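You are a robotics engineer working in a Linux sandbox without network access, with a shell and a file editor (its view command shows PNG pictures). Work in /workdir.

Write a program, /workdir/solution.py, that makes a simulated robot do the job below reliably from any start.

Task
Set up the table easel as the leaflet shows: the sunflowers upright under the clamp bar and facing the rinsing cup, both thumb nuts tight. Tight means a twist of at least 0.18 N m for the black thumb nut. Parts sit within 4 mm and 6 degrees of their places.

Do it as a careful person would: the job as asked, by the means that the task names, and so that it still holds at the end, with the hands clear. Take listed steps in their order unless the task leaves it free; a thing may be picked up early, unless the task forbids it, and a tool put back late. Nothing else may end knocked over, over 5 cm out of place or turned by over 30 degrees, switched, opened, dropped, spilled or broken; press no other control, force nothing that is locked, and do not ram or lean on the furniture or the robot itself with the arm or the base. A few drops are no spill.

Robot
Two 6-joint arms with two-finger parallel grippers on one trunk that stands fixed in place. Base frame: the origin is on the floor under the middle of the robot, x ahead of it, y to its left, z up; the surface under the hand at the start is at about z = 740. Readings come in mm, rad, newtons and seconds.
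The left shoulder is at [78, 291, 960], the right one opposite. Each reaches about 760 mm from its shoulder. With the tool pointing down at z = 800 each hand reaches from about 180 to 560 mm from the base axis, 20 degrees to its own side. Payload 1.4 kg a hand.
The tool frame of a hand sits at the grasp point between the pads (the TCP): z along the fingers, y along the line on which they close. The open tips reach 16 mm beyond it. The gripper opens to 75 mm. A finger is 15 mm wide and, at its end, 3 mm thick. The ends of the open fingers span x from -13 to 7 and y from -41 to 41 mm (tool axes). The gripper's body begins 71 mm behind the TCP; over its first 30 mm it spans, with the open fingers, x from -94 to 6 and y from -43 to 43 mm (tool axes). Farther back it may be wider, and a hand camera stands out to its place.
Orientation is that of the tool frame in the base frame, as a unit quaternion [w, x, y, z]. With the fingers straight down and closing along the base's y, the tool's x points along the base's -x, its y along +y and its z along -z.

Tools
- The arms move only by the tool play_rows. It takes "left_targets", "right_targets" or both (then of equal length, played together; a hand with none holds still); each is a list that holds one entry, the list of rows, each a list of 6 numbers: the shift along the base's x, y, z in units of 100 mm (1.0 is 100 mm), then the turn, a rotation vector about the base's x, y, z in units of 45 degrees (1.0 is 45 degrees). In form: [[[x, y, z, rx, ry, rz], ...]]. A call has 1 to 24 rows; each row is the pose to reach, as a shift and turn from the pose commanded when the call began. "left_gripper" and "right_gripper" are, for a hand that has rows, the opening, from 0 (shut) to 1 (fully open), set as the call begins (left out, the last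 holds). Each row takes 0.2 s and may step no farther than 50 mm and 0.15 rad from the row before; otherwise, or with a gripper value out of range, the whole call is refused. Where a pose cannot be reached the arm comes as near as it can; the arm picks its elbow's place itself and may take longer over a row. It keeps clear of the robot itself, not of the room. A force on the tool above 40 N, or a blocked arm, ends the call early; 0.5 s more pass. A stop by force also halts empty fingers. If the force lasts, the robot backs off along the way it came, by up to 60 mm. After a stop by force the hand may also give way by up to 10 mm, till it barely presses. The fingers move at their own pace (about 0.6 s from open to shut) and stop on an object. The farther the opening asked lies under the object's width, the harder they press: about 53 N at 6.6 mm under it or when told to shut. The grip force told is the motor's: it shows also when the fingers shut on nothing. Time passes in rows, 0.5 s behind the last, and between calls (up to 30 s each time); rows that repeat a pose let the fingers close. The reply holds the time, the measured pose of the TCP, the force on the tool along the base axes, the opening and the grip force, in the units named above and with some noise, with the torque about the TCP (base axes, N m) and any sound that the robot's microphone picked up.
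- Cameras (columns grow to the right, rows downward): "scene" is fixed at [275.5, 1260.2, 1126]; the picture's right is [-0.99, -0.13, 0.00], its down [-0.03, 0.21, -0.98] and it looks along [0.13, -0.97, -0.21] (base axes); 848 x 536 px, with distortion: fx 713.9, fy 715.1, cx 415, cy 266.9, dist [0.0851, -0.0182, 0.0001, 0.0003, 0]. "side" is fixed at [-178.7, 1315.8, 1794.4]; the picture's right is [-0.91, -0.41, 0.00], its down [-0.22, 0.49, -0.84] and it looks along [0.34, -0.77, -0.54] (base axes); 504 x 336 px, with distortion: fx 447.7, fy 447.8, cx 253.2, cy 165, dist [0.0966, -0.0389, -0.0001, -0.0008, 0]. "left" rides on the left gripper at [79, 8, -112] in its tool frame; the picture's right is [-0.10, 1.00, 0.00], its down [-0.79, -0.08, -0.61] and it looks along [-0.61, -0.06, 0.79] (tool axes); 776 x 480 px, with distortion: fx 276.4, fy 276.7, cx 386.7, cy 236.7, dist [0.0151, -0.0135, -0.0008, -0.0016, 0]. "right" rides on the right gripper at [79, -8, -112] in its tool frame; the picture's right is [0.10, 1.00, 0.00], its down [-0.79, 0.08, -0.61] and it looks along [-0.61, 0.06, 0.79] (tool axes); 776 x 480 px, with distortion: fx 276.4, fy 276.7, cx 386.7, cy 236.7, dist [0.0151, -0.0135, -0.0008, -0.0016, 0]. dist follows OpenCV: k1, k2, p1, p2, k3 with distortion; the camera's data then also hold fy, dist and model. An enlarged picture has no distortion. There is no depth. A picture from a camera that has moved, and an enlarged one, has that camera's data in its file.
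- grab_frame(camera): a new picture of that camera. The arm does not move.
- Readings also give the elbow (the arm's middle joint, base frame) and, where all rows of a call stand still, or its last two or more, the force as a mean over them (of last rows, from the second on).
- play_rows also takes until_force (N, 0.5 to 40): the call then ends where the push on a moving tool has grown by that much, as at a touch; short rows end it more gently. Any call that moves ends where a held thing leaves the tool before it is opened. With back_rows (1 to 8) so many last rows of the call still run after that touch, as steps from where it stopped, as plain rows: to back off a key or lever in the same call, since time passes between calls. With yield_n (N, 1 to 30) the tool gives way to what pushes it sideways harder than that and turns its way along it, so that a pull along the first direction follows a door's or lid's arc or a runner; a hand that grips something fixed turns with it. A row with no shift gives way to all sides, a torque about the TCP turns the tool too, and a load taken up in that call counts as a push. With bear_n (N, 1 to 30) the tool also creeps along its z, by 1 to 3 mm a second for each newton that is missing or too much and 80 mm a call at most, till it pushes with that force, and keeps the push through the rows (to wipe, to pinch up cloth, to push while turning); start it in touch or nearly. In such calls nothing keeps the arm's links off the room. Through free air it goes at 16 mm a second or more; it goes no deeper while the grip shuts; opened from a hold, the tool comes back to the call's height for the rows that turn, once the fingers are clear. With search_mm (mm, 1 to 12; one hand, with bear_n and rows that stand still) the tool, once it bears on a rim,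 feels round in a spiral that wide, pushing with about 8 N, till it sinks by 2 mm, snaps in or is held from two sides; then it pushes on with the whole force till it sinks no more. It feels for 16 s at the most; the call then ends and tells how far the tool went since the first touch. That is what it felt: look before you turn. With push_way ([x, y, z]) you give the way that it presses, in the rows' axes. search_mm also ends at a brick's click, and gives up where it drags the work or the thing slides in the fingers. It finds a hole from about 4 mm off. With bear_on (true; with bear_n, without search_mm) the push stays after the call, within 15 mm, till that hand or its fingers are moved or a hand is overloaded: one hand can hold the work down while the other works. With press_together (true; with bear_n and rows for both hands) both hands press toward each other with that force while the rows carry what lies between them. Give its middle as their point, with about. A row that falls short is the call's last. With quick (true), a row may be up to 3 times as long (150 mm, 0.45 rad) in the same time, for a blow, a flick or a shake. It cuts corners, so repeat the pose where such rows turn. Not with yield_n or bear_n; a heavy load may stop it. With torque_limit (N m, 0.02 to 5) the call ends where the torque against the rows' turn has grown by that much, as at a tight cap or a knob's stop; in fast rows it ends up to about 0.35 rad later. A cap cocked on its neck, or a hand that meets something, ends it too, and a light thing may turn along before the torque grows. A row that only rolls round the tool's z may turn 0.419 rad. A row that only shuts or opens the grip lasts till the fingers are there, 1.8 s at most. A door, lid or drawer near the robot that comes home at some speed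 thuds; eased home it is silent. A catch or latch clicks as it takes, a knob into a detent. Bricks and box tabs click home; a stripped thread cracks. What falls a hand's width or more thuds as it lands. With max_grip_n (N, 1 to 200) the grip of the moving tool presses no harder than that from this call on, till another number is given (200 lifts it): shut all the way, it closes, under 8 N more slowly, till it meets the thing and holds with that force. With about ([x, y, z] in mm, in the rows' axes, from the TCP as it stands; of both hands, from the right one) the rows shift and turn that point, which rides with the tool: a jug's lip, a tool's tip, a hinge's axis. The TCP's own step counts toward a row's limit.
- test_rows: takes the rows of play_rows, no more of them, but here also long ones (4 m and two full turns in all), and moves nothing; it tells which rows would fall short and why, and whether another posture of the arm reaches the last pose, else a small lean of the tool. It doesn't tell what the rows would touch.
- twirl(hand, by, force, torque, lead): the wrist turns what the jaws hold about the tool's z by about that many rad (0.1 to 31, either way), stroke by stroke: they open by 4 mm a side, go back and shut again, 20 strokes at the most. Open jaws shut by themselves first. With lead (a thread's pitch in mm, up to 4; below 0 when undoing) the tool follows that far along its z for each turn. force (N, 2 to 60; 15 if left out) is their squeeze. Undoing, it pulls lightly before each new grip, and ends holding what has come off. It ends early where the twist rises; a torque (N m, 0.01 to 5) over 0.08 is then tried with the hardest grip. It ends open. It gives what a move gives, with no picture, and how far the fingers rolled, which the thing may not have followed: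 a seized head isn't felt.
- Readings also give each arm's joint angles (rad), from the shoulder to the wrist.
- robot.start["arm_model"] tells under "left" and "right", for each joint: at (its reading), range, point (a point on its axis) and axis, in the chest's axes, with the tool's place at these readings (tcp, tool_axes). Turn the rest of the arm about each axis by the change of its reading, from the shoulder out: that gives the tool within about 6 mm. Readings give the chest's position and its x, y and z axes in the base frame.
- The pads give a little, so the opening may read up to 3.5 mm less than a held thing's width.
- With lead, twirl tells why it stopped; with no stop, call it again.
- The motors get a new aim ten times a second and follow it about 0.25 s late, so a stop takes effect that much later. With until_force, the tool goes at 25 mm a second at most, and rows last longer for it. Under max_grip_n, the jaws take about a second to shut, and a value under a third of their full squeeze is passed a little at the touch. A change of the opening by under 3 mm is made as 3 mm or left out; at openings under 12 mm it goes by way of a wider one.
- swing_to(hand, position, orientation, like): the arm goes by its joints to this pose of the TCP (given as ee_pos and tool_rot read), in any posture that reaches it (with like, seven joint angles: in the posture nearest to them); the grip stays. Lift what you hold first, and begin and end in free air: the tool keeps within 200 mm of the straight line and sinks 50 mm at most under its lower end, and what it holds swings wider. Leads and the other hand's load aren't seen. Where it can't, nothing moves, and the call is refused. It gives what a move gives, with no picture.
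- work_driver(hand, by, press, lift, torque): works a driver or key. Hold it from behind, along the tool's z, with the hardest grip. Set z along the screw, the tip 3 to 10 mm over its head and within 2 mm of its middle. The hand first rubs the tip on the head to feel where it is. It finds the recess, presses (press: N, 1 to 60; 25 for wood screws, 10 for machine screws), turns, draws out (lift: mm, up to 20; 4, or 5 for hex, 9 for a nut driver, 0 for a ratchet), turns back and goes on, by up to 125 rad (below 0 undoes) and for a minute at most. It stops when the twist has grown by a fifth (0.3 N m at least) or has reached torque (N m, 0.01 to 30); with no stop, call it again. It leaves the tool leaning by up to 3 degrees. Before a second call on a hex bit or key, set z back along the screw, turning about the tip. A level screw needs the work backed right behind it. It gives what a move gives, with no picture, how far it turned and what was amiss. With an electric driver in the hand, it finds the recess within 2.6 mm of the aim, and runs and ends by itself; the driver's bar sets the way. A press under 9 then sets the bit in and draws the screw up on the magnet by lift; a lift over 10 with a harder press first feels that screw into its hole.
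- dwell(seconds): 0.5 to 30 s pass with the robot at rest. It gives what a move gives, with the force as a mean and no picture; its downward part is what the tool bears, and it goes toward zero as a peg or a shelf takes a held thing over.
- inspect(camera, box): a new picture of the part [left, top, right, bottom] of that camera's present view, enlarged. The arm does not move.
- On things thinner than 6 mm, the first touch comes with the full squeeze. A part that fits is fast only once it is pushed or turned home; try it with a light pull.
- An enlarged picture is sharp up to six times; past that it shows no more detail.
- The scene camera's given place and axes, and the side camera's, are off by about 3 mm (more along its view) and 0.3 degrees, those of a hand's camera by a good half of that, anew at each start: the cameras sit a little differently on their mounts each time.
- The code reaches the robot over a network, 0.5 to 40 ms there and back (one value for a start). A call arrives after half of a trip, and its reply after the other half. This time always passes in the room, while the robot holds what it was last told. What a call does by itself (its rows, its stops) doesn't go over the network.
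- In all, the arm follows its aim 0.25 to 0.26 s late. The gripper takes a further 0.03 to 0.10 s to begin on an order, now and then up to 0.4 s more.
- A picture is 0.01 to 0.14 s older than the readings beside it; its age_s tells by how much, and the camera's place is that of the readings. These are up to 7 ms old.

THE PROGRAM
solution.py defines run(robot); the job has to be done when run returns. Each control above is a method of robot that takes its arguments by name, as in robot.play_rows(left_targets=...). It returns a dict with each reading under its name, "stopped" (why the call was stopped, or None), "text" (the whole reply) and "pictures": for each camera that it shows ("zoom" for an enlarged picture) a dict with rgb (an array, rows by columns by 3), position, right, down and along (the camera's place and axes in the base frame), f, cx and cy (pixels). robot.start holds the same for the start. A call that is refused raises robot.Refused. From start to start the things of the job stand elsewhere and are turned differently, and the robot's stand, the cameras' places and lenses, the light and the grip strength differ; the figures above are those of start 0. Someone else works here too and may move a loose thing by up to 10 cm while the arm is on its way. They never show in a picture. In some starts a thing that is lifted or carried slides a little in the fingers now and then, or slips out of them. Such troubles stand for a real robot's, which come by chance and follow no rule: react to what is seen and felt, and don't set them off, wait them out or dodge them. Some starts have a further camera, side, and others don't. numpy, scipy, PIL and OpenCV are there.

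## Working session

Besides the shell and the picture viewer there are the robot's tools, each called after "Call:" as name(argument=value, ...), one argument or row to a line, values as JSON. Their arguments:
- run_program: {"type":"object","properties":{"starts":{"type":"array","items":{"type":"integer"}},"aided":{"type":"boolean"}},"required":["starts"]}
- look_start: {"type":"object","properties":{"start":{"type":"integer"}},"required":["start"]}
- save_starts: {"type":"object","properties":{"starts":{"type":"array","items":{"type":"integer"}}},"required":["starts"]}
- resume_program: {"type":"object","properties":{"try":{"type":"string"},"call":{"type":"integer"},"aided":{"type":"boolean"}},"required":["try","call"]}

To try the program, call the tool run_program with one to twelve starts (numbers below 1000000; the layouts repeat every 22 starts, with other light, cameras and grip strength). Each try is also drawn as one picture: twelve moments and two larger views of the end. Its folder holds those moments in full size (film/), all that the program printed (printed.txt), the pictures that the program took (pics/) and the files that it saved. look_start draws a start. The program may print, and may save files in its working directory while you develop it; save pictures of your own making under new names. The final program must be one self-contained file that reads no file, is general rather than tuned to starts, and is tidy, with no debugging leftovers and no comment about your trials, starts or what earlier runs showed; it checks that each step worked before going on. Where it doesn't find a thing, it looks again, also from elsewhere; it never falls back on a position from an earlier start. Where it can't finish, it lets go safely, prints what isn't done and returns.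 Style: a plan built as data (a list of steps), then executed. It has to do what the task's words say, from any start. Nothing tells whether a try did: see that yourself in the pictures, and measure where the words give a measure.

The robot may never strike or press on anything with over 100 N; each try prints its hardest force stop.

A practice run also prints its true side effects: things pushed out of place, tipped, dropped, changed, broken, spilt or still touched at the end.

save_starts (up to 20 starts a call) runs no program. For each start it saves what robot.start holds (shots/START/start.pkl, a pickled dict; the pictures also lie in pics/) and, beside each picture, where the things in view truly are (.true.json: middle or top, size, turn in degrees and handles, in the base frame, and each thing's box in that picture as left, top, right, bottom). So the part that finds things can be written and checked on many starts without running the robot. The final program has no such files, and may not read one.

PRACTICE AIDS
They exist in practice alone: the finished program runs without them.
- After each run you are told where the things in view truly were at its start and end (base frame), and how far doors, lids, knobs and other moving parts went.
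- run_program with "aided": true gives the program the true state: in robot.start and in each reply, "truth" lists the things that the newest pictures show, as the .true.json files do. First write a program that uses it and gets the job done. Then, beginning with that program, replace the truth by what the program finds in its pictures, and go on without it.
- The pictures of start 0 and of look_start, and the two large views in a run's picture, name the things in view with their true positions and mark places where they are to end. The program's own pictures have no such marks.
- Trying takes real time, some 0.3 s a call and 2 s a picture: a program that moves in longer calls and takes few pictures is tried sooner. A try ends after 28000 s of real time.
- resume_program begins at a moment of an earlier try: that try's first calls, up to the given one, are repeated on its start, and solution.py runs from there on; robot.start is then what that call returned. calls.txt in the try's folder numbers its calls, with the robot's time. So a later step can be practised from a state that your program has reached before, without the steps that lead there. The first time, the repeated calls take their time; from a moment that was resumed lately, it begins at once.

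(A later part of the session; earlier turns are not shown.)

```bash
cd /workdir && cat src/i_sight.py src/i_tfind.py
```

```text
# ---------------------------------------------------------------- keeping an eye on the parts

Verdict = namedtuple("Verdict", "best found clear")


def verdict(part, fits):
    """How well pictures back a part: the best share of its edges, their number, and whether they fix it every way."""
    fits = [fit[part.name] for fit in fits if part.name in fit]
    if not fits:
        return Verdict(1.0, 0.0, True)
    found = sum(fit.found * fit.expected for fit in fits)
    hit, whole = sum(fit.support for fit in fits) + np.diag(doubt(1.0, 1.0) ** -2)
    weakest = np.linalg.eigvals(np.linalg.solve(whole, hit)).real.min()
    return Verdict(max(fit.found for fit in fits), found, found > 0.78 * sum(fit.expected for fit in fits) and weakest > 0.3)


def around(point, radius):
    return np.asarray(point) + radius * np.vstack([np.eye(3), -np.eye(3)])


def aimed(eyes, target):
    """Camera poses [eye, roll] that show the target above the fingers."""
    along = unit(target - eyes)
    right = unit(np.cross(along, EZ) + 1e-6)
    C = np.tile(np.eye(4), (len(eyes), 1, 1))
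    C[:, :3] = np.stack([right, np.cross(along, right), along, eyes], -1)
    rolls = [pose(R=rot(EZ * roll) @ rot(EY * pan) @ rot(-EX * dip))
             for roll in np.arange(12) * math.pi / 6 for pan, dip in ((0, 0.25), (0, 0.5), (0.5, 0.25), (-0.5, 0.25))]
    return C[:, None] @ np.array(rolls)


class Eyes:
    def __init__(self, rig):
        self.rig, self.world = rig, rig.world
        self.fixed = [camera for camera in ("scene", "side") if camera in self.world.lens]
        self.views = []

    def preview(self, camera, points, parts, q=None):
        """The box to enlarge around the points, and the edges of the parts that it should show."""
        world, lens = self.world, self.world.lens[camera]
        C = world.camera(camera) if q is None else world.tool(camera, q) @ world.mount[camera]
        box = lens.box(apply(inv(C), points))
        if box is None:
            return None, []
        view, screens = lens.enlarged(box), world.screens(camera, q)
        return box, [Edges(view, C, part.shape, world.place(part), besides(screens, part)) for part in parts]

    def watch(self, parts, cameras, points=None):
        """Look at the parts and refine their poses; returns those that should have shown and did not."""
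        world, before, fits = self.world, self.world.remember(), []
        self.views = []
        if points is None:
            points = np.vstack([around(apply(world.place(p), p.shape.middle), p.shape.radius + 25) for p in parts])
        for camera in cameras:
            box, edges = self.preview(camera, points, parts)
            if any(len(e) >= 14 for e in edges):
                self.views.append((self.rig.picture(camera, box), camera))
                fits.append(world.see(*self.views[-1]))
        verdicts = self.reconsider(parts, [verdict(part, fits) for part in parts], before)
        return [part for part, v in zip(parts, verdicts) if v.best < SEEN]

    def reconsider(self, parts, verdicts, before):
        """Go through the last pictures again, with more leeway for the parts that they do not clearly back."""
        world = self.world
        for size in (4.0, 10.0):
            doubtful = [(part, v) for part, v in zip(parts, verdicts) if not v.clear]
            if not doubtful:
                break
            kept = world.remember()
            world.recall(before)
            for part, _ in doubtful:
                self.widen(part, size)
            order = np.argsort(-sum(np.array(self.backing(part)) for part, _ in doubtful))
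            fits = [world.see(*self.views[k]) for k in order]
            second = [verdict(part, fits) for part in parts]
            if sum(v.found for v in second) > sum(v.found for v in verdicts) + sum(2.0 + 0.05 * v.found for _, v in doubtful):
                verdicts = second
            else:
                world.recall(kept)
        return verdicts

    def widen(self, part, size):
        """Allow that a part has moved by about `size` in the ways that are open to it."""
        world = self.world
        if isinstance(part.parent, str):
            world.loosen(part, doubt((size, 0.3, size), (0.5, 1.5 * size, 0.5)), world.tool(part.parent) @ pose(PAD))
        elif part.parent:
            world.loosen(part, doubt((size if part.kind == "canvas" else 0.3, 0.3, size), (1.0, 1.0, 0.3)))
            self.widen(part.parent, size / 2)
        else:
            world.loosen(part, doubt((size, size, 0), (0, 0, size / 2)), pose(apply(world.place(part), part.shape.middle)))

    def backing(self, part):
        """For each of the last pictures: how many of the part's edges it shows, if it shows most of them."""
        fits = [self.world.fit(view, camera, part)[1] for view, camera in self.views]
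        return [fit.expected * fit.found * (fit.found > 0.7) if fit else 0.0 for fit in fits]

    def accept(self, part):
        """Refine a part from the last pictures, the clearest first, if they back its pose."""
        backing = self.backing(part)
        if max(backing, default=0.0) < 5:
            return False
        for k in np.argsort(backing)[::-1]:
            self.world.see(*self.views[k], [part])
        return True

    def information(self, camera, points, held, bases, q=None):
        """What a picture would tell of the held part's pose against the bases', about the middle of the points."""
        doubts, edges = [], self.preview(camera, points, [held] + bases, q)[1]
        for group in (slice(0, 1), slice(1, None)):
            H = np.diag(doubt(10.0, 10.0) ** -2)
            for part, e in list(zip([held] + bases, edges))[group]:
                lever = apply(self.world.place(part), part.shape.middle) - points.mean(0)
                G = np.hstack([e.gradient[:, :3], e.gradient[:, 3:] + np.cross(lever, e.gradient[:, :3])])
                H = H + G.T @ (G * (e.share / e.noise ** 2)[:, None])
            doubts.append(np.linalg.inv(H))
        return np.linalg.inv(sum(doubts) + np.diag(doubt(0.1, 0.05) ** 2))

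    def viewpoints(self, hand, target, distances, heights, keep_clear=()):
        """Postures, the easiest for each place, in which a hand's camera faces a target."""
        world = self.world
        eyes = np.array([target + d * np.array([math.cos(a) * math.cos(e), math.sin(a) * math.cos(e), math.sin(e)])
                         for d in distances for e in np.array(heights) * DEG for a in np.arange(18) * math.pi / 9])
        q = world.joints(hand, aimed(eyes, target) @ inv(world.mount[hand]))
        scores = np.minimum(slack(q), 0.25) - 0.02 * np.linalg.norm((q - world.q[hand]) * JOINT_COST, axis=-1)
        q = q[np.arange(len(q))[:, None], np.argsort(-scores, axis=1)[:, :3]].reshape(-1, 6)
        space = Space(world, hand, world.opening[hand])
        covers = [space.other] + [world.balls(OTHER[hand], posture) for posture in keep_clear]
        space.other = tuple(np.concatenate(column) for column in zip(*covers))
        good = slack(q) > 0.08
        if good.any():
            good[good] = space.clearance(q[good]) > 28
        good = good.reshape(-1, 3)
        return q.reshape(-1, 3, 6)[good.any(1), good.argmax(1)[good.any(1)]]

    def best_viewpoints(self, hand, points, held, bases, keep_clear):
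        """Postures for the free hand from which it sees best how the held part stands to the bases."""
        q = self.viewpoints(hand, points.mean(0), (230, 330), (0, 20, 45), keep_clear)
        known = sum(self.information(camera, points, held, bases) for camera in self.fixed + [OTHER[hand]]) / 2
        weights = np.array([1.0, 1.0, 0.3, 600.0, 600.0, 0.0 if held.kind in ("nut", "cup") else 3000.0])
        q = q[::1 + len(q) // 40]
        errors = [np.diag(np.linalg.inv(known + self.information(hand, points, held, bases, posture))) @ weights for posture in q]
        return q[np.argsort(errors)[:3]]
# ---------------------------------------------------------------- finding the parts

MAP_CELL, MAP_CORNER, MAP_SIZE = 3.0, np.array([150.0, -690.0]), (460, 290)
ROUGH = np.diag(doubt((6.0, 6.0, 5.0), (2.5, 2.5, 3.0)) ** 2)
CANVAS_RISE = 6.0
Guess = namedtuple("Guess", "score backing pose outline picture")


def map_points(level):
    y, x = np.indices(MAP_SIZE) * MAP_CELL
    return np.dstack([x + MAP_CORNER[0], y + MAP_CORNER[1], np.full(MAP_SIZE, TABLE + level)])


class Outline:
    """The footprint of a part that rests on the table in one way."""

    def __init__(self, kind, turn):
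        shape, rest = SHAPES[kind], pose(R=rot(turn))
        bodies = [apply(rest, solid.corners) for solid in shape.solids[:2 if kind == "post" else None]]
        lo, hi = np.vstack(bodies).min(0), np.vstack(bodies).max(0)
        shift, top = -np.r_[(lo + hi)[:2] / 2, lo[2]], hi[2] - lo[2]
        self.rest, self.bodies = shifted(rest, shift), [corners + shift for corners in bodies]
        self.paint = dict(nut="black", cup="grey").get(kind, "wood")
        self.levels = (1, PLATE_TOP) if kind == "foot" else (0.3 * top, top - 1)
        upright = kind in ("nut", "cup") and abs(rest[2, 2]) > 0.9
        self.headings = np.arange(0, 1 if upright else 360 if kind == "foot" else 180, 5) * DEG
        self.flips = (0.0,) if upright or kind in ("foot", "head", "block") else (0.0, math.pi)
        self.half = int(np.linalg.norm(np.vstack(self.bodies)[:, :2], axis=1).max() / MAP_CELL) + 6

    def template(self, heading):
        inside = np.zeros((2 * self.half + 1,) * 2, np.uint8)
        for corners in self.bodies:
            cells = (corners @ rot(EZ * heading).T)[:, :2] / MAP_CELL + self.half
            cv2.fillConvexPoly(inside, cv2.convexHull(np.rint(cells * 16).astype(np.int32)), 1, shift=4)
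        ring = (cv2.distanceTransform(1 - inside, cv2.DIST_L2, 3) < 4.2) & (inside == 0)
        return (inside / inside.sum() - ring / ring.sum()).astype(np.float32)

    def scores(self, picture, mask):
        """A map for each heading: up to 1 for the paint within the outline, and 1 for its lack around it."""
        column = np.min([picture.mapped(mask, level) for level in self.levels], axis=0)
        for heading in self.headings:
            yield cv2.filter2D(column, -1, self.template(heading), borderType=cv2.BORDER_CONSTANT)


class Face:
    """The same for a standing part that is known by one flat face, given by its lower and upper middles."""

    headings, flips = np.arange(0, 360, 5) * DEG, (0.0,)

    def __init__(self, paint, half, low, high, front=-1, rise=0.0):
        self.paint, self.front, self.rest = paint, front, pose(rise * EZ)
        low, high = np.array(low) + rise * EZ, np.array(high) + rise * EZ
        step, across = 9.0 * unit(high - low), np.linspace(9.0 - half, half - 9.0, 5)
        inside, outside = [(x, 1 / 15) for x in across], [(x, -1 / 16) for x in across]
        sides = [(x, -1 / 16) for x in (-half - 9.0, half + 9.0)]
        self.rows = [(low - step, outside), (high + step, outside)]
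        self.rows += [(middle, inside + sides) for middle in (low + step, (low + high) / 2, high - step)]

    def scores(self, picture, mask):
        rim, sight = 100, picture.world.camera(picture.camera)[:3, 3] - map_points(0.0)
        levels = [np.pad(picture.mapped(mask, middle[2]), rim) for middle, _ in self.rows]
        for heading in self.headings:
            total, R = np.zeros(MAP_SIZE, np.float32), rot(EZ * heading)
            for level, (middle, points) in zip(levels, self.rows):
                for x, weight in points:
                    i, j = np.rint((R @ (middle + x * EX))[:2] / MAP_CELL).astype(int) + rim
                    total += weight * level[j:j + MAP_SIZE[0], i:i + MAP_SIZE[1]]
            yield total * (sight @ R[:, 1] * self.front > -60.0)


def build_outlines():
    """For each kind: how it is laid out, and then how else it may look or lie after a fall."""
    up, over, left, right = 0 * EX, math.pi * EX, -math.pi / 2 * EX, math.pi / 2 * EX
    turns = dict(foot=[up], post=[left, math.pi / 2 * EY], ledge=[up, over, left, right], clamp=[up, over, left, right],
                 head=[up, over, left], nut=[up, over], cup=[up, over, left], block=[up])
    return dict({kind: [Outline(kind, turn) for turn in some] for kind, some in turns.items()},
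                leaflet=[Face("paper", 210.0, (0, 0, 2.0), (0, 152, 264.0))],
                canvas=[Face("sky", 90.0, (0, -7.5, 22), (0, -7.5, 130), -1, CANVAS_RISE),
                        Face("paper", 90.0, (0, 7.5, 12), (0, 7.5, 130), 1, CANVAS_RISE)])


OUTLINES = build_outlines()


def blobs(mask, least, convex=True):
    """The outlines of a mask's patches of at least so many pixels, the largest first."""
    contours = cv2.findContours(mask.astype(np.uint8), cv2.RETR_EXTERNAL, cv2.CHAIN_APPROX_SIMPLE)[0]
    contours = [c for c in sorted(contours, key=cv2.contourArea, reverse=True) if cv2.contourArea(c) >= least]
    return [cv2.convexHull(c) for c in contours] if convex else contours


def filled(outlines, size):
    mask = np.zeros(size, np.uint8)
    for outline in outlines:
        cv2.fillPoly(mask, [outline], 1)
    return mask


class Picture:
    """A view's colours, sorted into kinds of paint and laid out as maps of the table."""

    def __init__(self, world, view, camera):
        self.world, self.view, self.camera = world, view, camera
        rgb = view.smooth + 6.0
        tones = np.dstack([np.log(rgb[..., 0] / rgb[..., 1]), np.log(rgb[..., 2] / rgb[..., 1]), np.log(rgb.mean(-1))])
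        samples = self.mapped(tones, 0.0)[60:-60, 50:150].reshape(-1, 3)
        samples = samples[samples[:, 0] < -0.1]
        table = np.median(samples, axis=0) if len(samples) > 200 else np.array([-0.23, -0.13, 4.7])
        red, blue, light = np.moveaxis(tones - table, -1, 0)
        coloured, wood = (np.hypot(red, blue) - 0.1) / 0.05, (red - blue - 0.4) / 0.12
        grey, sky = np.minimum(coloured, -wood), (blue - red > 0.06) & (light > -0.3)
        paper, sky = (cv2.morphologyEx(mask.astype(np.uint8), cv2.MORPH_CLOSE, np.ones((5, 5), np.uint8))
                      for mask in ((grey > 0) & (light > -0.15) & ~sky, sky))
        paints = dict(wood=wood, grey=grey, black=np.minimum(-wood, (-0.42 - light) / 0.12),
                      table=np.minimum(-coloured, (light + 0.35) / 0.1), sky=2.0 * filled(blobs(sky, 60), red.shape) - 1,
                      paper=2.0 * filled(blobs(paper, 400, convex=False), red.shape) - 1)
        self.paints = {name: np.clip(mask, -1, 1).astype(np.float32) for name, mask in paints.items()}

    def mapped(self, image, level):
        """An image as it falls on the level plane at this height over the table; 0 where it shows nothing."""
        P = apply(inv(self.world.camera(self.camera)), map_points(level).reshape(-1, 3))
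        uv = np.where(self.view.shows(P)[:, None], self.view.project(P), -9.0).astype(np.float32).reshape(MAP_SIZE + (2,))
        return cv2.remap(image, uv[..., 0], uv[..., 1], cv2.INTER_LINEAR)

    def table(self):
        """Map cells at the rim of the largest patch of bare table."""
        bare = cv2.erode((self.mapped(self.paints["table"], 0.0) > 0).astype(np.uint8), np.ones((5, 5), np.uint8))
        return blobs(bare, 1500)[:1]

    def uncovered(self):
        """Where the picture shows neither the robot nor a part that is known already."""
        free, back = np.ones(self.view.rgb.shape[:2], np.uint8), inv(self.world.camera(self.camera))
        for owner, bodies in self.world.screens(self.camera).items():
            for solid, T, grow in bodies if getattr(owner, "kind", None) != "block" else ():
                P = apply(back @ T, solid.corners * (grow if solid is BALL else 1.0))
                if (P[:, 2] > 5).sum() > 2:
                    cv2.fillConvexPoly(free, cv2.convexHull(self.view.project(P[P[:, 2] > 5]).astype(np.int32)), 0)
        return cv2.erode(free, np.ones((3, 3), np.uint8))

    def ratings(self, outline):
        """For each map cell: the outline's best score there, and at which heading."""
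        best, headings = np.zeros(MAP_SIZE, np.float32), np.zeros(MAP_SIZE)
        for heading, scores in zip(outline.headings, outline.scores(self, self.paints[outline.paint] * self.uncovered())):
            headings[scores > best] = heading
            np.maximum(best, scores, out=best)
        return best, headings


def guesses(outline, pictures, table):
    """The best spots for an outline in each picture, with the backing that the other pictures give them."""
    ratings, found = [picture.ratings(outline) for picture in pictures], []
    for picture, (scores, headings) in zip(pictures, ratings):
        left = scores * table
        for _ in range(3):
            j, i = np.unravel_index(left.argmax(), MAP_SIZE)
            near = [other[max(j - 5, 0):j + 6, max(i - 5, 0):i + 6].max() for other, _ in ratings if other is not scores]
            if left[j, i] > 0.6:
                T = flat_pose(*(MAP_CORNER + MAP_CELL * np.array([i, j])), headings[j, i])
                found.append(Guess(float(left[j, i]), sum(max(score - 0.8, 0.0) for score in near), T, outline, picture))
            left[max(j - 10, 0):j + 11, max(i - 10, 0):i + 11] = 0.0
    return found


class Finder:
    def __init__(self, rig):
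        self.rig, self.world, self.patches = rig, rig.world, []

    def scan(self, cameras, fallen=False):
        """Take pictures and look in them for every part whose place is not known."""
        world, views = self.world, [(self.rig.picture(camera), camera) for camera in cameras]
        fits = [world.see(view, camera) for view, camera in views]
        for part in world.present():
            some = [fit[part.name] for fit in fits if part.name in fit]
            if part.parent is None and some and max(fit.found for fit in some) < 0.4 and max(fit.expected for fit in some) > 12:
                part.sure = False
        pictures = [Picture(world, view, camera) for view, camera in views]
        self.patches += [patch for picture in pictures for patch in picture.table()]
        table = filled([cv2.convexHull(np.vstack(self.patches))] if self.patches else [], MAP_SIZE)
        for part in world.parts.values():
            hidden_block = part.kind == "block" and not world.parts["canvas"].sure
            if not (part.sure or world.carrier(part) or hidden_block) and self.find(part, pictures, OUTLINES[part.kind][:None if fallen else 1], table):
                found = [part] + self.under(part)
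                for view, camera in views:
                    world.see(view, camera, found)

    def under(self, part):
        """The canvas stands on its block."""
        block = self.world.parts["block"]
        if part.kind != "canvas":
            return []
        self.world.put(block, None, flat_pose(*part.local[:2, 3], yaw_of(part.local)), doubt((8, 4, 0.05), (0.02, 0.02, 2)))
        return [block]

    def trials(self, part, guess, view):
        """Fits of a guess's possible poses to a view, the best first, each as (share found, pose)."""
        world, camera = self.world, guess.picture.camera
        bodies, results = besides(world.screens(camera), part), []
        for flip in guess.outline.flips:
            T = guess.pose @ flat_pose(0, 0, flip, 0) @ guess.outline.rest
            fit = align(view, world.camera(camera), part.shape, T, self.leeway(part), bodies + self.stand(part, T))
            results.append((fit.found * fit.expected / (fit.expected + 1.0) if fit else 0.0, T))
        return sorted(results, key=lambda result: -result[0])

    @staticmethod
    def leeway(part):
        return ROUGH * dict(leaflet=6, canvas=2).get(part.kind, 1)

    @staticmethod
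    def stand(part, T):
        return [(SHAPES["block"].solids[0], shifted(T, -CANVAS_RISE * EZ), 0.0)] if part.kind == "canvas" else []

    def find(self, part, pictures, outlines, table):
        """Try the likeliest spots for a part, each in an enlarged picture."""
        world, spots = self.world, [guess for outline in outlines for guess in guesses(outline, pictures, table)]
        spots = sorted(spots, key=lambda guess: -guess.score - 0.5 * guess.backing)[:3 + 2 * len(outlines)]
        ranks = [self.trials(part, guess, guess.picture.view)[0][0] + 0.4 * guess.score + 0.1 * guess.backing for guess in spots]
        for k in np.argsort(ranks)[::-1][:3]:
            guess, camera = spots[k], spots[k].picture.camera
            corners = apply(inv(world.camera(camera)) @ guess.pose @ guess.outline.rest,
                            part.shape.middle + (part.shape.corners - part.shape.middle) * (1 + 25 / part.shape.radius))
            box = world.lens[camera].box(corners)
            if ranks[k] < 0.9 or box is None:
                continue
            view = self.rig.picture(camera, box)
            alike = [g for g in spots if g.picture is guess.picture and np.linalg.norm((g.pose - guess.pose)[:3, 3]) < 20]
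            found, T = max((trial for g in alike for trial in self.trials(part, g, view)), key=lambda trial: trial[0])
            if found > (0.5 if part.kind == "leaflet" else 0.64) and found + 0.4 * guess.score + 0.1 * guess.backing > 1.2:
                self.adopt(part, T, view, camera)
                return True
        return False

    def adopt(self, part, T, view, camera):
        world = self.world
        world.put(part, None, T, doubt((0.02, 0.02, 0.3), (2.0, 0.1, 0.02)) if part.kind == "canvas" else doubt(0.05, 0.02))
        world.loosen(part, doubt((25, 25, 0), (0, 0, 6)), pose(apply(T, part.shape.middle)))
        J, fit = world.fit(view, camera, part, {**world.screens(camera), "stand": self.stand(part, T)}, self.leeway(part))
        if fit:
            world.take_in(part, J, fit)
```

```bash
cd /workdir && cat exp/aid.py exp/dev.py exp/log.py exp/y2.py exp/watchdog.py mock.py case.py t8.py t3.py build.py
```

```text
KIND={'easel foot':'foot','easel upright':'post','easel ledge':'ledge','dark clamp bar':'clamp','easel head bar':'head','sunflower canvas':'canvas','canvas block':'block','rinsing cup':'cup','black thumb nut':'nut','leaflet':'leaflet'}
def truth_pose(t):
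    k=KIND[t['name']]; R=rot(EZ*t['yaw']*DEG)
    if t['tilt']>45: R=R@rot(-EX*math.pi/2)
    T=pose(np.array(t['centre'])-R@SHAPES[k].middle,R)
    T[2,3]=TABLE+(7 if k=='post' else 6 if k=='canvas' else 0)
    return k,T
def aid_init(w,things,sig=2.0):
    seen=set()
    for t in things:
        key=(t['name'],tuple(t['centre']))
        if t['name'] not in KIND or key in seen: continue
        seen.add(key); k,T=truth_pose(t)
        p=[p for p in w.parts.values() if p.kind==k and not p.known]
        if p: w.put(p[0],None,T,doubt([sig,.05,sig],[.02,1,.02]) if k=='post' else doubt([sig,sig,.05],[.02,.02,1]) if k!='canvas' else doubt([sig,sig,.3],[2,.1,1]))
    if not w.parts['block'].known: w.put(w.parts['block'],None,shifted(w.parts['canvas'].local,-6*EZ),doubt([sig,sig,.05],[.02,.02,1]))
def overlay(w,view,camera,parts=None):
    im=view.rgb[:,:,::-1].copy(); B=w.screens(camera); C=w.camera(camera)
    for p in parts or w.present():
        E=Edges(view,C,p.shape,w.place(p),besides(B,p))
        if not len(E): continue
        pl,wo=E.nearest(4); ok=(wo[:,4]>0)&(np.abs(pl[:,4])<3*E.noise)
        for uv,o in zip(E.uv,ok): cv2.circle(im,tuple((uv*16).astype(int)),14,(0,255,0) if o else (0,0,255),-1,cv2.LINE_AA,4)
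    return im
import pickle, time
np.set_printoptions(precision=2, suppress=True, linewidth=170)
class Spy:
    def __init__(s, robot, n=0):
        s._r, s.start, s.n, s.truth, s.last = robot, robot.start, n, {}, None
    def __getattr__(s, k):
        f = getattr(s._r, k)
        if not callable(f) or k == 'Refused': return f
        def call(**kw):
            r = f(**kw); s.n += 1; s.last = r
            if r.get('truth'): s.truth = r['truth']
            if r.get('stopped'): print(f'  [{s.n}] {k} stopped:', r['stopped'])
            return r
        return call
def save_state(rig, name, extra=None):
    w = rig.world
    d = dict(x=w.x, P=w.P, q=w.q, play=w.play, mount=w.mount, opening=w.opening, n=rig.robot.n, extra=extra,
             lens={k: {a: b for a, b in v.__dict__.items() if a not in ('rgb', 'smooth')} for k, v in w.lens.items()},
             parts={k: {**{a: b for a, b in p.__dict__.items() if a not in ('shape', 'parent')}, 'parent': ('P', p.parent.name) if isinstance(p.parent, Part) else p.parent} for k, p in w.parts.items()},
             drives={h: dict(d.__dict__) for h, d in rig.drives.items()}, wextra={k: v for k, v in w.__dict__.items() if k in ('table',)})
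    pickle.dump(d, open(name + '.pkl', 'wb')); print(f'## saved {name} at call {rig.robot.n}')
def load_state(robot, path):
    d = pickle.load(open(path, 'rb'))
    w = World(pickle.load(open('/workdir/shots/0/start.pkl', 'rb')))
    for k in ('x', 'P', 'q', 'play', 'mount', 'opening'): setattr(w, k, d[k])
    w.__dict__.update(d.get('wextra', {}))
    w.lens = {}
    for k, v in d['lens'].items():
        w.lens[k] = View.__new__(View); w.lens[k].__dict__.update(v)
    for k, v in d['parts'].items():
        w.parts[k].__dict__.update(v)
        if isinstance(v['parent'], tuple): w.parts[k].parent = w.parts[v['parent'][1]]
    rig = Rig(Spy(robot, d['n']), w)
    for h, v in d['drives'].items(): rig.drives[h].__dict__.update(v)
    return rig, d['extra']
def shot(rig, cam, points, name, parts=None, learn=True):
    w = rig.world
    box = None if points is None else w.lens[cam].box(apply(inv(w.camera(cam)), np.array(points, float)))
    if points is not None and box is None: print('  not in view', cam, name); return
    v = rig.picture(cam, box); r = w.see(v, cam, parts) if learn else {}
    cv2.imwrite(f'o_{name}.png', overlay(w, v, cam)); cv2.imwrite(f'r_{name}.png', v.rgb[:, :, ::-1])
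    print('  shot', name, cam, {k: round(f.found, 2) for k, f in r.items()})
    return r
def cube(c, r): return np.array(c) + r * np.vstack([np.eye(3), -np.eye(3)])
def rel(w, a, b, point=(0, 0, 0)):
    T = inv(w.place(b)) @ w.place(a); s = np.sqrt(np.diag(w.spread(a, b, apply(w.place(a), point))))
    return f'{apply(T, point)} rot {rotvec(T[:3, :3]) / DEG} sd {s[:3]} {s[3:] / DEG}'
def feel(rig, h):
    r = rig.reply; return f"F {np.array(r[h + '_contact_force'])} M {np.array(r[h + '_ft_torque'])} w {r[h + '_width']} g {r[h + '_grasp_force']} t {r['time']}"
def goto(rig, h, T, **kw):
    w = rig.world; p = w.held(h); t = time.time()
    sp = Space(w, h, w.opening[h], [(p.shape, p.local)] if p else [])
    q = w.joints(h, T)
    assert slack(q) > 0, (h, q / DEG)
    way = sp.route(w.q[h], q)
    print(f'  route {h} {None if way is None else len(way)} {time.time() - t:.2f}s clear {sp.clearance(np.array([w.q[h], q]))}')
    assert way is not None
    return rig.follow(h, way[1:], **kw)
def aimcam(w, h, eye, target):
    best = None
    for a in np.arange(0, 2 * math.pi, 0.1):
        z = unit(np.array(target, float) - eye); x = unit(np.cross(z, EZ)); R = np.column_stack([x, np.cross(z, x), z]) @ rot(EZ * a) @ rot(-EX * 0.35)
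        T = pose(eye, R) @ inv(w.mount[h]); q = w.joints(h, T); s = min(slack(q), 0.3) - 0.02 * abs(wrap(a))
        if best is None or s > best[0]: best = (s, T)
    return best[1]
_load_state = load_state
def load_state(robot, path):
    rig, extra = _load_state(robot, path)
    if type(robot).__name__ == 'Mock': robot.adopt(rig)
    return rig, extra
import functools
_T0 = time.time()
def _desc(a):
    if isinstance(a, Part): return a.name
    if isinstance(a, Hold): return f"<{a.hand} pad {apply(a.tool, PAD).round()} z {a.tool[:3, 2].round(1)} tilt {a.tilt / DEG:.0f} s {a.score:.1f}>"
    if isinstance(a, np.ndarray): return f'({a[:3, 3].round()} {yaw_of(a) / DEG:.0f})' if a.shape == (4, 4) else f'arr{a.shape}'
    if isinstance(a, (list, tuple)): return '[' + ' '.join(map(_desc, a)) + ']'
    return f'{a:.2f}' if isinstance(a, float) else str(a)
RIG = [None]
def stamp():
    r = RIG[0]; return f"[{r.robot.n} {r.reply['time']:.0f}s {time.time() - _T0:.0f}r]"
def traced(cls, name, after=None, before=True):
    f = getattr(cls, name)
    @functools.wraps(f)
    def g(self, *a, **k):
        if before: print(stamp(), name, ' '.join(map(_desc, a)), flush=True)
        r = f(self, *a, **k)
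        if after: after(self, r, *a, **k)
        return r
    setattr(cls, name, g)
HANDS = [None]
def state(hand):
    H = HANDS[0]; p = H.world.held(hand); r = H.rig.reply
    if not p or p.name not in SEATS: return ''
    try: h = H.height(p)
    except TypeError: return ''
    D = inv(H.seat(p, h)) @ H.world.place(p)
    return f"h {h:.1f} d {D[:2, 3]} r {rotvec(D[:3, :3]) / DEG} F {np.array(r[hand + '_contact_force'])} M {np.array(r[hand + '_ft_torque'])}"
def inhand(hand):
    H = HANDS[0]; p = H.world.held(hand); D = pose(-PAD) @ p.local @ H.grips[hand].tool @ pose(PAD)
    return f"inhand {D[:3, 3]} {rotvec(D[:3, :3]) / DEG} foot {H.world.place(H.foot)[:2, 3]} {yaw_of(H.world.place(H.foot)) / DEG:.1f}"
for _n in ('lose', 'trace', 'lift_out', 'grasp', 'put_down', 'move_foot', 'bring', 'align', 'sink', 'release', 'park', 'station'): traced(Hands, _n)
traced(Hands, 'shut', lambda s, r, p, h, *a: print('   shut', s.world.opening[h.hand], s.rig.reply[h.hand + '_grasp_force']), False)
traced(Hands, 'review', lambda s, r, h, *a, **k: print('  ', inhand(h), state(h)[:45]), False)
traced(Hands, 'inspect', lambda s, r, p, c: print('   SEATED', p.name, np.array(s.misfit(p, 0.0)), rel(s.world, p, s.foot)), False)
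traced(Rig, 'bear', lambda s, r, h, poses, point, force, **k: print(f'     bear {len(poses)} {-force[2]:.0f}N', state(h)), False)
traced(Rig, 'settle', lambda s, r, h, *a: print(f'     settle {r:.2f}', state(h)), False)
_reconsider = Eyes.reconsider
def _reconsider_logged(self, parts, verdicts, before):
    if all(v.clear for v in verdicts): return verdicts
    n = RIG[0].robot.n; keep, KEEP[0] = KEEP[0], False; w = self.world; was = {p: w.place(p) for p in parts}
    if keep: pickle.dump(dict(world=world_dump(w), before=before, parts=[p.name for p in parts], views=[({**{a: b for a, b in v.__dict__.items() if a not in ('rgb', 'smooth')}, 'png': cv2.imencode('.png', v.rgb)[1]}, c) for v, c in self.views]), open(f'case{n:04d}.pkl', 'wb'))
    r = _reconsider(self, parts, verdicts, before); KEEP[0] = keep
    print('     DOUBT', n, '; '.join(f"{p.name} {a.best:.2f}/{a.found:.0f} -> {b.best:.2f}/{b.found:.0f} {b.clear} moved {np.abs(apply(w.place(p), p.shape.corners) - apply(was[p], p.shape.corners)).max():.1f}" for p, a, b in zip(parts, verdicts, r) if not a.clear))
    if keep and r is not verdicts:
        for k, (v, c) in enumerate(self.views): cv2.imwrite(f'o{n:04d}_{k}.jpg', overlay(w, v, c), [cv2.IMWRITE_JPEG_QUALITY, 85])
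    return r
Eyes.reconsider = _reconsider_logged
def world_dump(w):
    return dict(world={a: b for a, b in w.__dict__.items() if a not in ('parts', 'lens')},
                lens={c: {a: b for a, b in v.__dict__.items() if a not in ('rgb', 'smooth')} for c, v in w.lens.items()},
                parts={c: {**{a: b for a, b in p.__dict__.items() if a not in ('shape', 'parent')}, 'parent': ('P', p.parent.name) if isinstance(p.parent, Part) else p.parent} for c, p in w.parts.items()})
KEEP = [True]
def _saw(w, r, view, camera, parts=None):
    n = RIG[0].robot.n
    print(f'     see {n} {camera}', ' '.join(f'{k}:{f.found:.2f}' for k, f in r.items()))
    if KEEP[0]: cv2.imwrite(f'o{n:04d}.jpg', overlay(w, view, camera), [cv2.IMWRITE_JPEG_QUALITY, 85])
traced(World, 'see', _saw, False)
traced(Rig, 'grip', lambda s, r, h, o, *a, **k: print(f"     grip {o:.0f} -> {s.world.opening[h]} {s.reply[h + '_grasp_force']}N t {s.reply['time']}"), False)
traced(Finder, 'scan', lambda s, r, *a: print('   scanned:', ' '.join(f"{p.name}{apply(s.world.place(p), p.shape.middle).round().astype(int).tolist()}{yaw_of(s.world.place(p)) / DEG:.0f}".replace(' ', '') if p.sure else p.name + ':?' for p in s.world.parts.values())), False)
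traced(Job, 'recover')
import sys, traceback, os
RESUME = {}
UNTIL = None
def snapshot(job, name, k):
    parts = job.rig, job.eyes, job.finder
    robot, views, reply = job.rig.robot, job.eyes.views, job.rig.reply
    job.rig.robot, job.eyes.views = None, []
    job.rig.reply = {a: b for a, b in reply.items() if a not in ('pictures', 'truth')}
    w = job.world
    d = dict(k=k, n=robot.n, world={a: b for a, b in w.__dict__.items() if a not in ('parts', 'lens')},
             lens={c: {a: b for a, b in v.__dict__.items() if a not in ('rgb', 'smooth')} for c, v in w.lens.items()},
             parts={c: {**{a: b for a, b in p.__dict__.items() if a not in ('shape', 'parent')}, 'parent': ('P', p.parent.name) if isinstance(p.parent, Part) else p.parent} for c, p in w.parts.items()},
             drives={h: dict(v.__dict__) for h, v in job.rig.drives.items()}, rim=job.planner.rim, patches=job.finder.patches,
             grips={h: tuple(v) for h, v in job.hands.grips.items()}, reply=job.rig.reply)
    pickle.dump(d, open(name + '.pkl', 'wb')); print(f'## saved {name} at call {robot.n}')
    job.rig.robot, job.eyes.views, job.rig.reply = robot, views, reply
def restore(robot, path):
    d = pickle.load(open(path, 'rb'))
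    class First: start = pickle.load(open('/workdir/shots/0/start.pkl', 'rb'))
    job = Job(First); w = job.world; job.rig.robot = Spy(robot, d['n']); job.rig.reply = d['reply']
    w.__dict__.update(d['world']); w.lens = {}
    for c, v in d['lens'].items(): w.lens[c] = View.__new__(View); w.lens[c].__dict__.update(v)
    job.eyes.fixed = [c for c in ('scene', 'side') if c in w.lens]
    for c, v in d['parts'].items():
        w.parts[c].__dict__.update(v)
        if isinstance(v['parent'], tuple): w.parts[c].parent = w.parts[v['parent'][1]]
    for h, v in d['drives'].items(): job.rig.drives[h].__dict__.update(v)
    job.planner.rim, job.finder.patches, job.hands.grips = d['rim'], d['patches'], {h: Hold(*v) for h, v in d['grips'].items()}
    if type(robot).__name__ == 'Mock': robot.adopt(job.rig)
    return job, d['k']
_bring = Hands.bring
def _bring_and_save(self, hand):
    _bring(self, hand); snapshot(JOB[0], 'over_' + self.world.held(hand).name, JOB[1])
Hands.bring = _bring_and_save
JOB = [None, 0]
def run(robot):
    out = sys.stdout; sys.stdout = open('log.txt', 'w', buffering=1); last = 'done'
    path = open('/workdir/resume.txt').read().strip() if 'arm_model' not in robot.start or robot.start['time'] > 0.5 else None
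    try:
        job, first = restore(robot, path) if path else (Job(Spy(robot)), 0)
        RIG[0], HANDS[0], JOB[0] = job.rig, job.hands, job
        for k, step in list(enumerate(PLAN))[first:]:
            if UNTIL and step.part == UNTIL: break
            JOB[1] = k; print('=====', stamp(), step.text)
            if not job.carry_out(step): last = 'GAVE UP: ' + step.text; break
            snapshot(job, f'step{k:02d}', k + 1)
    except BaseException:
        traceback.print_exc(file=sys.stdout); last = 'CRASH: ' + traceback.format_exc().strip().split('\n')[-1]
    sys.stdout = out
    setbacks = [l.strip()[-75:] for l in open('log.txt') if any(l.startswith(s.text + ':') for s in PLAN) or l.startswith('making')]
    print(last, '|', len(setbacks), 'setbacks', setbacks[:2])
import os as _os, signal as _signal, threading as _threading, faulthandler as _fh, sys as _sys
_run_inner = run
def run(robot):
    def _boom(*a):
        raise SystemExit('WATCHDOG')
    def _kill():
        print('WATCHDOG kill', flush=True); _fh.dump_traceback(file=_sys.__stderr__); _os._exit(3)
    try:
        _signal.signal(_signal.SIGALRM, _boom); _signal.alarm(LIMIT_S)
    except ValueError:
        pass
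    _t = _threading.Timer(LIMIT_S + 20, _kill); _t.daemon = True; _t.start()
    try:
        _run_inner(robot)
    finally:
        _t.cancel()
        try: _signal.alarm(0)
        except ValueError: pass
import pickle, json, glob, time, os, sys
import solution as S, numpy as np
from scipy.spatial.transform import Rotation
WIDTH=[0]
if hasattr(S,'Hands'):
    _shut=S.Hands.shut
    def shut(self,part,hold,*a): WIDTH[0]=hold.width-0.8; return _shut(self,part,hold,*a)
    S.Hands.shut=shut; S.World.see=lambda *a,**k:{}; S.FRICTION*=0.01; S.KEEP[0]=False
    def scan(self,*a):
        if not self.world.parts['foot'].known: S.aid_init(self.world,self.rig.robot.start['truth'],1.0)
        for p in self.world.present(): p.sure=True
    S.Finder.scan=scan; S.Eyes.watch=lambda *a,**k:[]; _sink=S.Hands.sink; S.STIFFNESS*=1000
class Mock:
    Refused=type('Refused',(Exception,),{})
    def __init__(s,n):
        s.start=pickle.load(open(f'/workdir/shots/{n}/start.pkl','rb'))
        th={}
        for f in glob.glob(f'/workdir/shots/{n}/pics/*.true.json'):
            for t in json.load(open(f))['things']: th[(t['name'],tuple(t['centre']))]=t
        s.start['truth']=list(th.values()); s.n=0; s.rows=0; s.r=dict(s.start,**{'left_mean force':[0,0,0],'right_mean force':[0,0,0]},left_ft_torque=[0,0,0],right_ft_torque=[0,0,0],time=0,stopped=None,pictures={},text='')
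        s.T={h:S.forward(h,S.joints_of(h,s.start[h+'_joint angles'])) for h in S.SIDE}
    def play_rows(s,**k):
        s.n+=1
        for h in S.SIDE:
            if h+'_targets' in k:
                rows=np.array(k[h+'_targets'][0]); s.rows+=len(rows); assert len(rows)<=24
                r=rows[-1]; T=s.T[h]; s.T[h]=T=S.pose(T[:3,3]+100*r[:3],S.rot(r[3:]*np.pi/4)@T[:3,:3]); q=S.inverse(h,T); sg=S.SIDE[h]
                s.r[h+'_joint angles']=[-sg*q[0],q[1],0,q[2],q[3],sg*q[4]+np.pi/2,sg*q[5]]; s.r[h+'_ee_pos']=list(T[:3,3])
                if h+'_gripper' in k: s.r[h+'_width']=75*k[h+'_gripper'] or WIDTH[0]; s.r[h+'_grasp_force']=50
        return dict(s.r)
    def adopt(s,rig):
        for h in S.SIDE:
            s.T[h]=rig.drives[h].aim; s.play_rows(**{h+'_targets':[[[0]*6]],h+'_gripper':rig.world.opening[h]/75})
    def dwell(s,**k): return dict(s.r)
    def pic(s,c): p=dict(s.start['pictures'][c]); p['rgb']=p['rgb']*0; return p
    def grab_frame(s,camera): s.n+=1; return dict(pictures={camera:s.pic(camera)})
    def inspect(s,camera,box): s.n+=1; return dict(pictures={'zoom':s.pic(camera)})
if __name__=='__main__':
    os.chdir('/tmp')
    for n in map(int,sys.argv[1:]):
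        m=Mock(n); t=time.time(); S.run(m); print(n,m.n,m.rows,time.time()-t)
from off import *
def load_world(d):
    w = World(pickle.load(open('/workdir/shots/0/start.pkl', 'rb')))
    w.__dict__.update(d['world']); w.lens = {}
    for c, v in d['lens'].items(): w.lens[c] = View.__new__(View); w.lens[c].__dict__.update(v)
    for c, v in d['parts'].items():
        w.parts[c].__dict__.update(v)
        if isinstance(v['parent'], tuple): w.parts[c].parent = w.parts[v['parent'][1]]
    return w
def load_pic(path):
    j=json.load(open(path[:-4]+'.json')); j['rgb']=cv2.imread(path)[:,:,::-1]; return View(j)
def eyes_for(w):
    class R: world=w
    return Eyes(R)
def load_case(path):
    d=pickle.load(open(path,'rb')); w=load_world(d['world']); e=eyes_for(w)
    for v,c in d['views']:
        V=View.__new__(View); V.__dict__.update(v); V.rgb=cv2.imdecode(v['png'],1); V.smooth=cv2.GaussianBlur(V.rgb.astype(np.float32),(0,0),0.8); e.views.append((V,c))
    return w,e,[w.parts[n] for n in d['parts']],d['before']
exec(open('/workdir/t3.py').read().split("if __name__")[0])
def desc(h):
    return f"{h.hand[0]} pad {apply(h.tool,PAD).round()} z {h.tool[:3,2].round(1)} tilt {h.tilt/DEG:.0f} s {h.score:.1f}"
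for n in map(int,sys.argv[1:]):
    w=world(n); t=time.time(); pl=Planner(w); foot=w.parts['foot']
    pl.rim=np.vstack([apply(w.place(p),p.shape.corners) for p in w.present()]); names=list(SEATS); out=[]
    for i,name in enumerate(names):
        if name in('post1','ledge'):
            A=w.place(foot); m=pl.better_site(names[i:])
            if m: foot.local=m[1][-1]; out.append(f'FOOT {A[:2,3].round()} {yaw_of(A)/DEG:.0f}->{foot.local[:2,3]} {yaw_of(foot.local)/DEG:.0f} {m[0].hand[0]} rise {m[1][2][2,3]-740:.0f} ({time.time()-t:.0f}s)')
        p=w.parts[name]
        try:
            for _ in range(3):
                h,spot=pl.transfer(p,foot.local,pl.scene(p))
                if not h: raise Setback()
                out.append(f"{name}:{h.hand[0]}{h.score:.1f}"+(f't{h.tilt/DEG:.0f}' if h.tilt else '')+('>' if spot is not None else ''))
                if spot is None: break
                p.local=spot
        except Setback as e: out.append(f'{name}:FAIL')
        p.parent,p.local=foot,SEATS[name].pose
    print(n,' '.join(out),f'{time.time()-t:.0f}s',flush=True)
exec(open('/workdir/off.py').read())
def world(n):
    st=pickle.load(open(f'shots/{n}/start.pkl','rb')); w=World(st); th=[]
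    for f in glob.glob(f'shots/{n}/pics/*.true.json'): th+=json.load(open(f))['things']
    aid_init(w,th); return w
def pick_ok(w,part,hand,ignore=()):
    G=GRASPS[part.kind]; T=(w.place(part)@G.poses).reshape(-1,4,4)
    q=w.joints(hand,T); s=np.minimum(slack(q),slack(w.joints(hand,shifted(T,25*EZ)))); ok=s>0.02
    sp=Space(w,hand,min(G.widths.max()+14,75),scene={p:w.place(p) for p in w.present() if p.name not in ignore},alone=True)
    c=np.full(len(T),-9.); 
    if ok.any(): c[ok]=sp.clearance(q[ok])
    return np.where(ok&(c>1),s,-1).reshape(G.poses.shape[:2])
if __name__=='__main__':
  for n in range(20):
    w=world(n); t=time.time(); out=[]; gone=[]
    for name in ['foot']+list(SEATS):
        p=w.parts[name]; r=[]
        for h in SIDE:
            s=pick_ok(w,p,h,gone).max(1); r.append((s>0).sum())
        gone.append(name)
        out.append(f'{name[:3]} {r[0]}/{r[1]}'+('!!!' if not sum(r) else ''))
    print(n,' '.join(out),f'{time.time()-t:.1f}s')
import sys, glob
def build(parts, limit, out='/workdir/solution.py'):
    txt=''
    for p in parts:
        txt+=open(p).read().rstrip('\n')+'\n\n\n'
    if limit: txt+=f'LIMIT_S = {limit}\n'+open('/workdir/exp/watchdog.py').read()
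    open(out,'w').write(txt.rstrip('\n')+'\n')
    compile(txt,out,'exec')
if __name__=='__main__':
    build(sys.argv[2:], int(sys.argv[1]))
```

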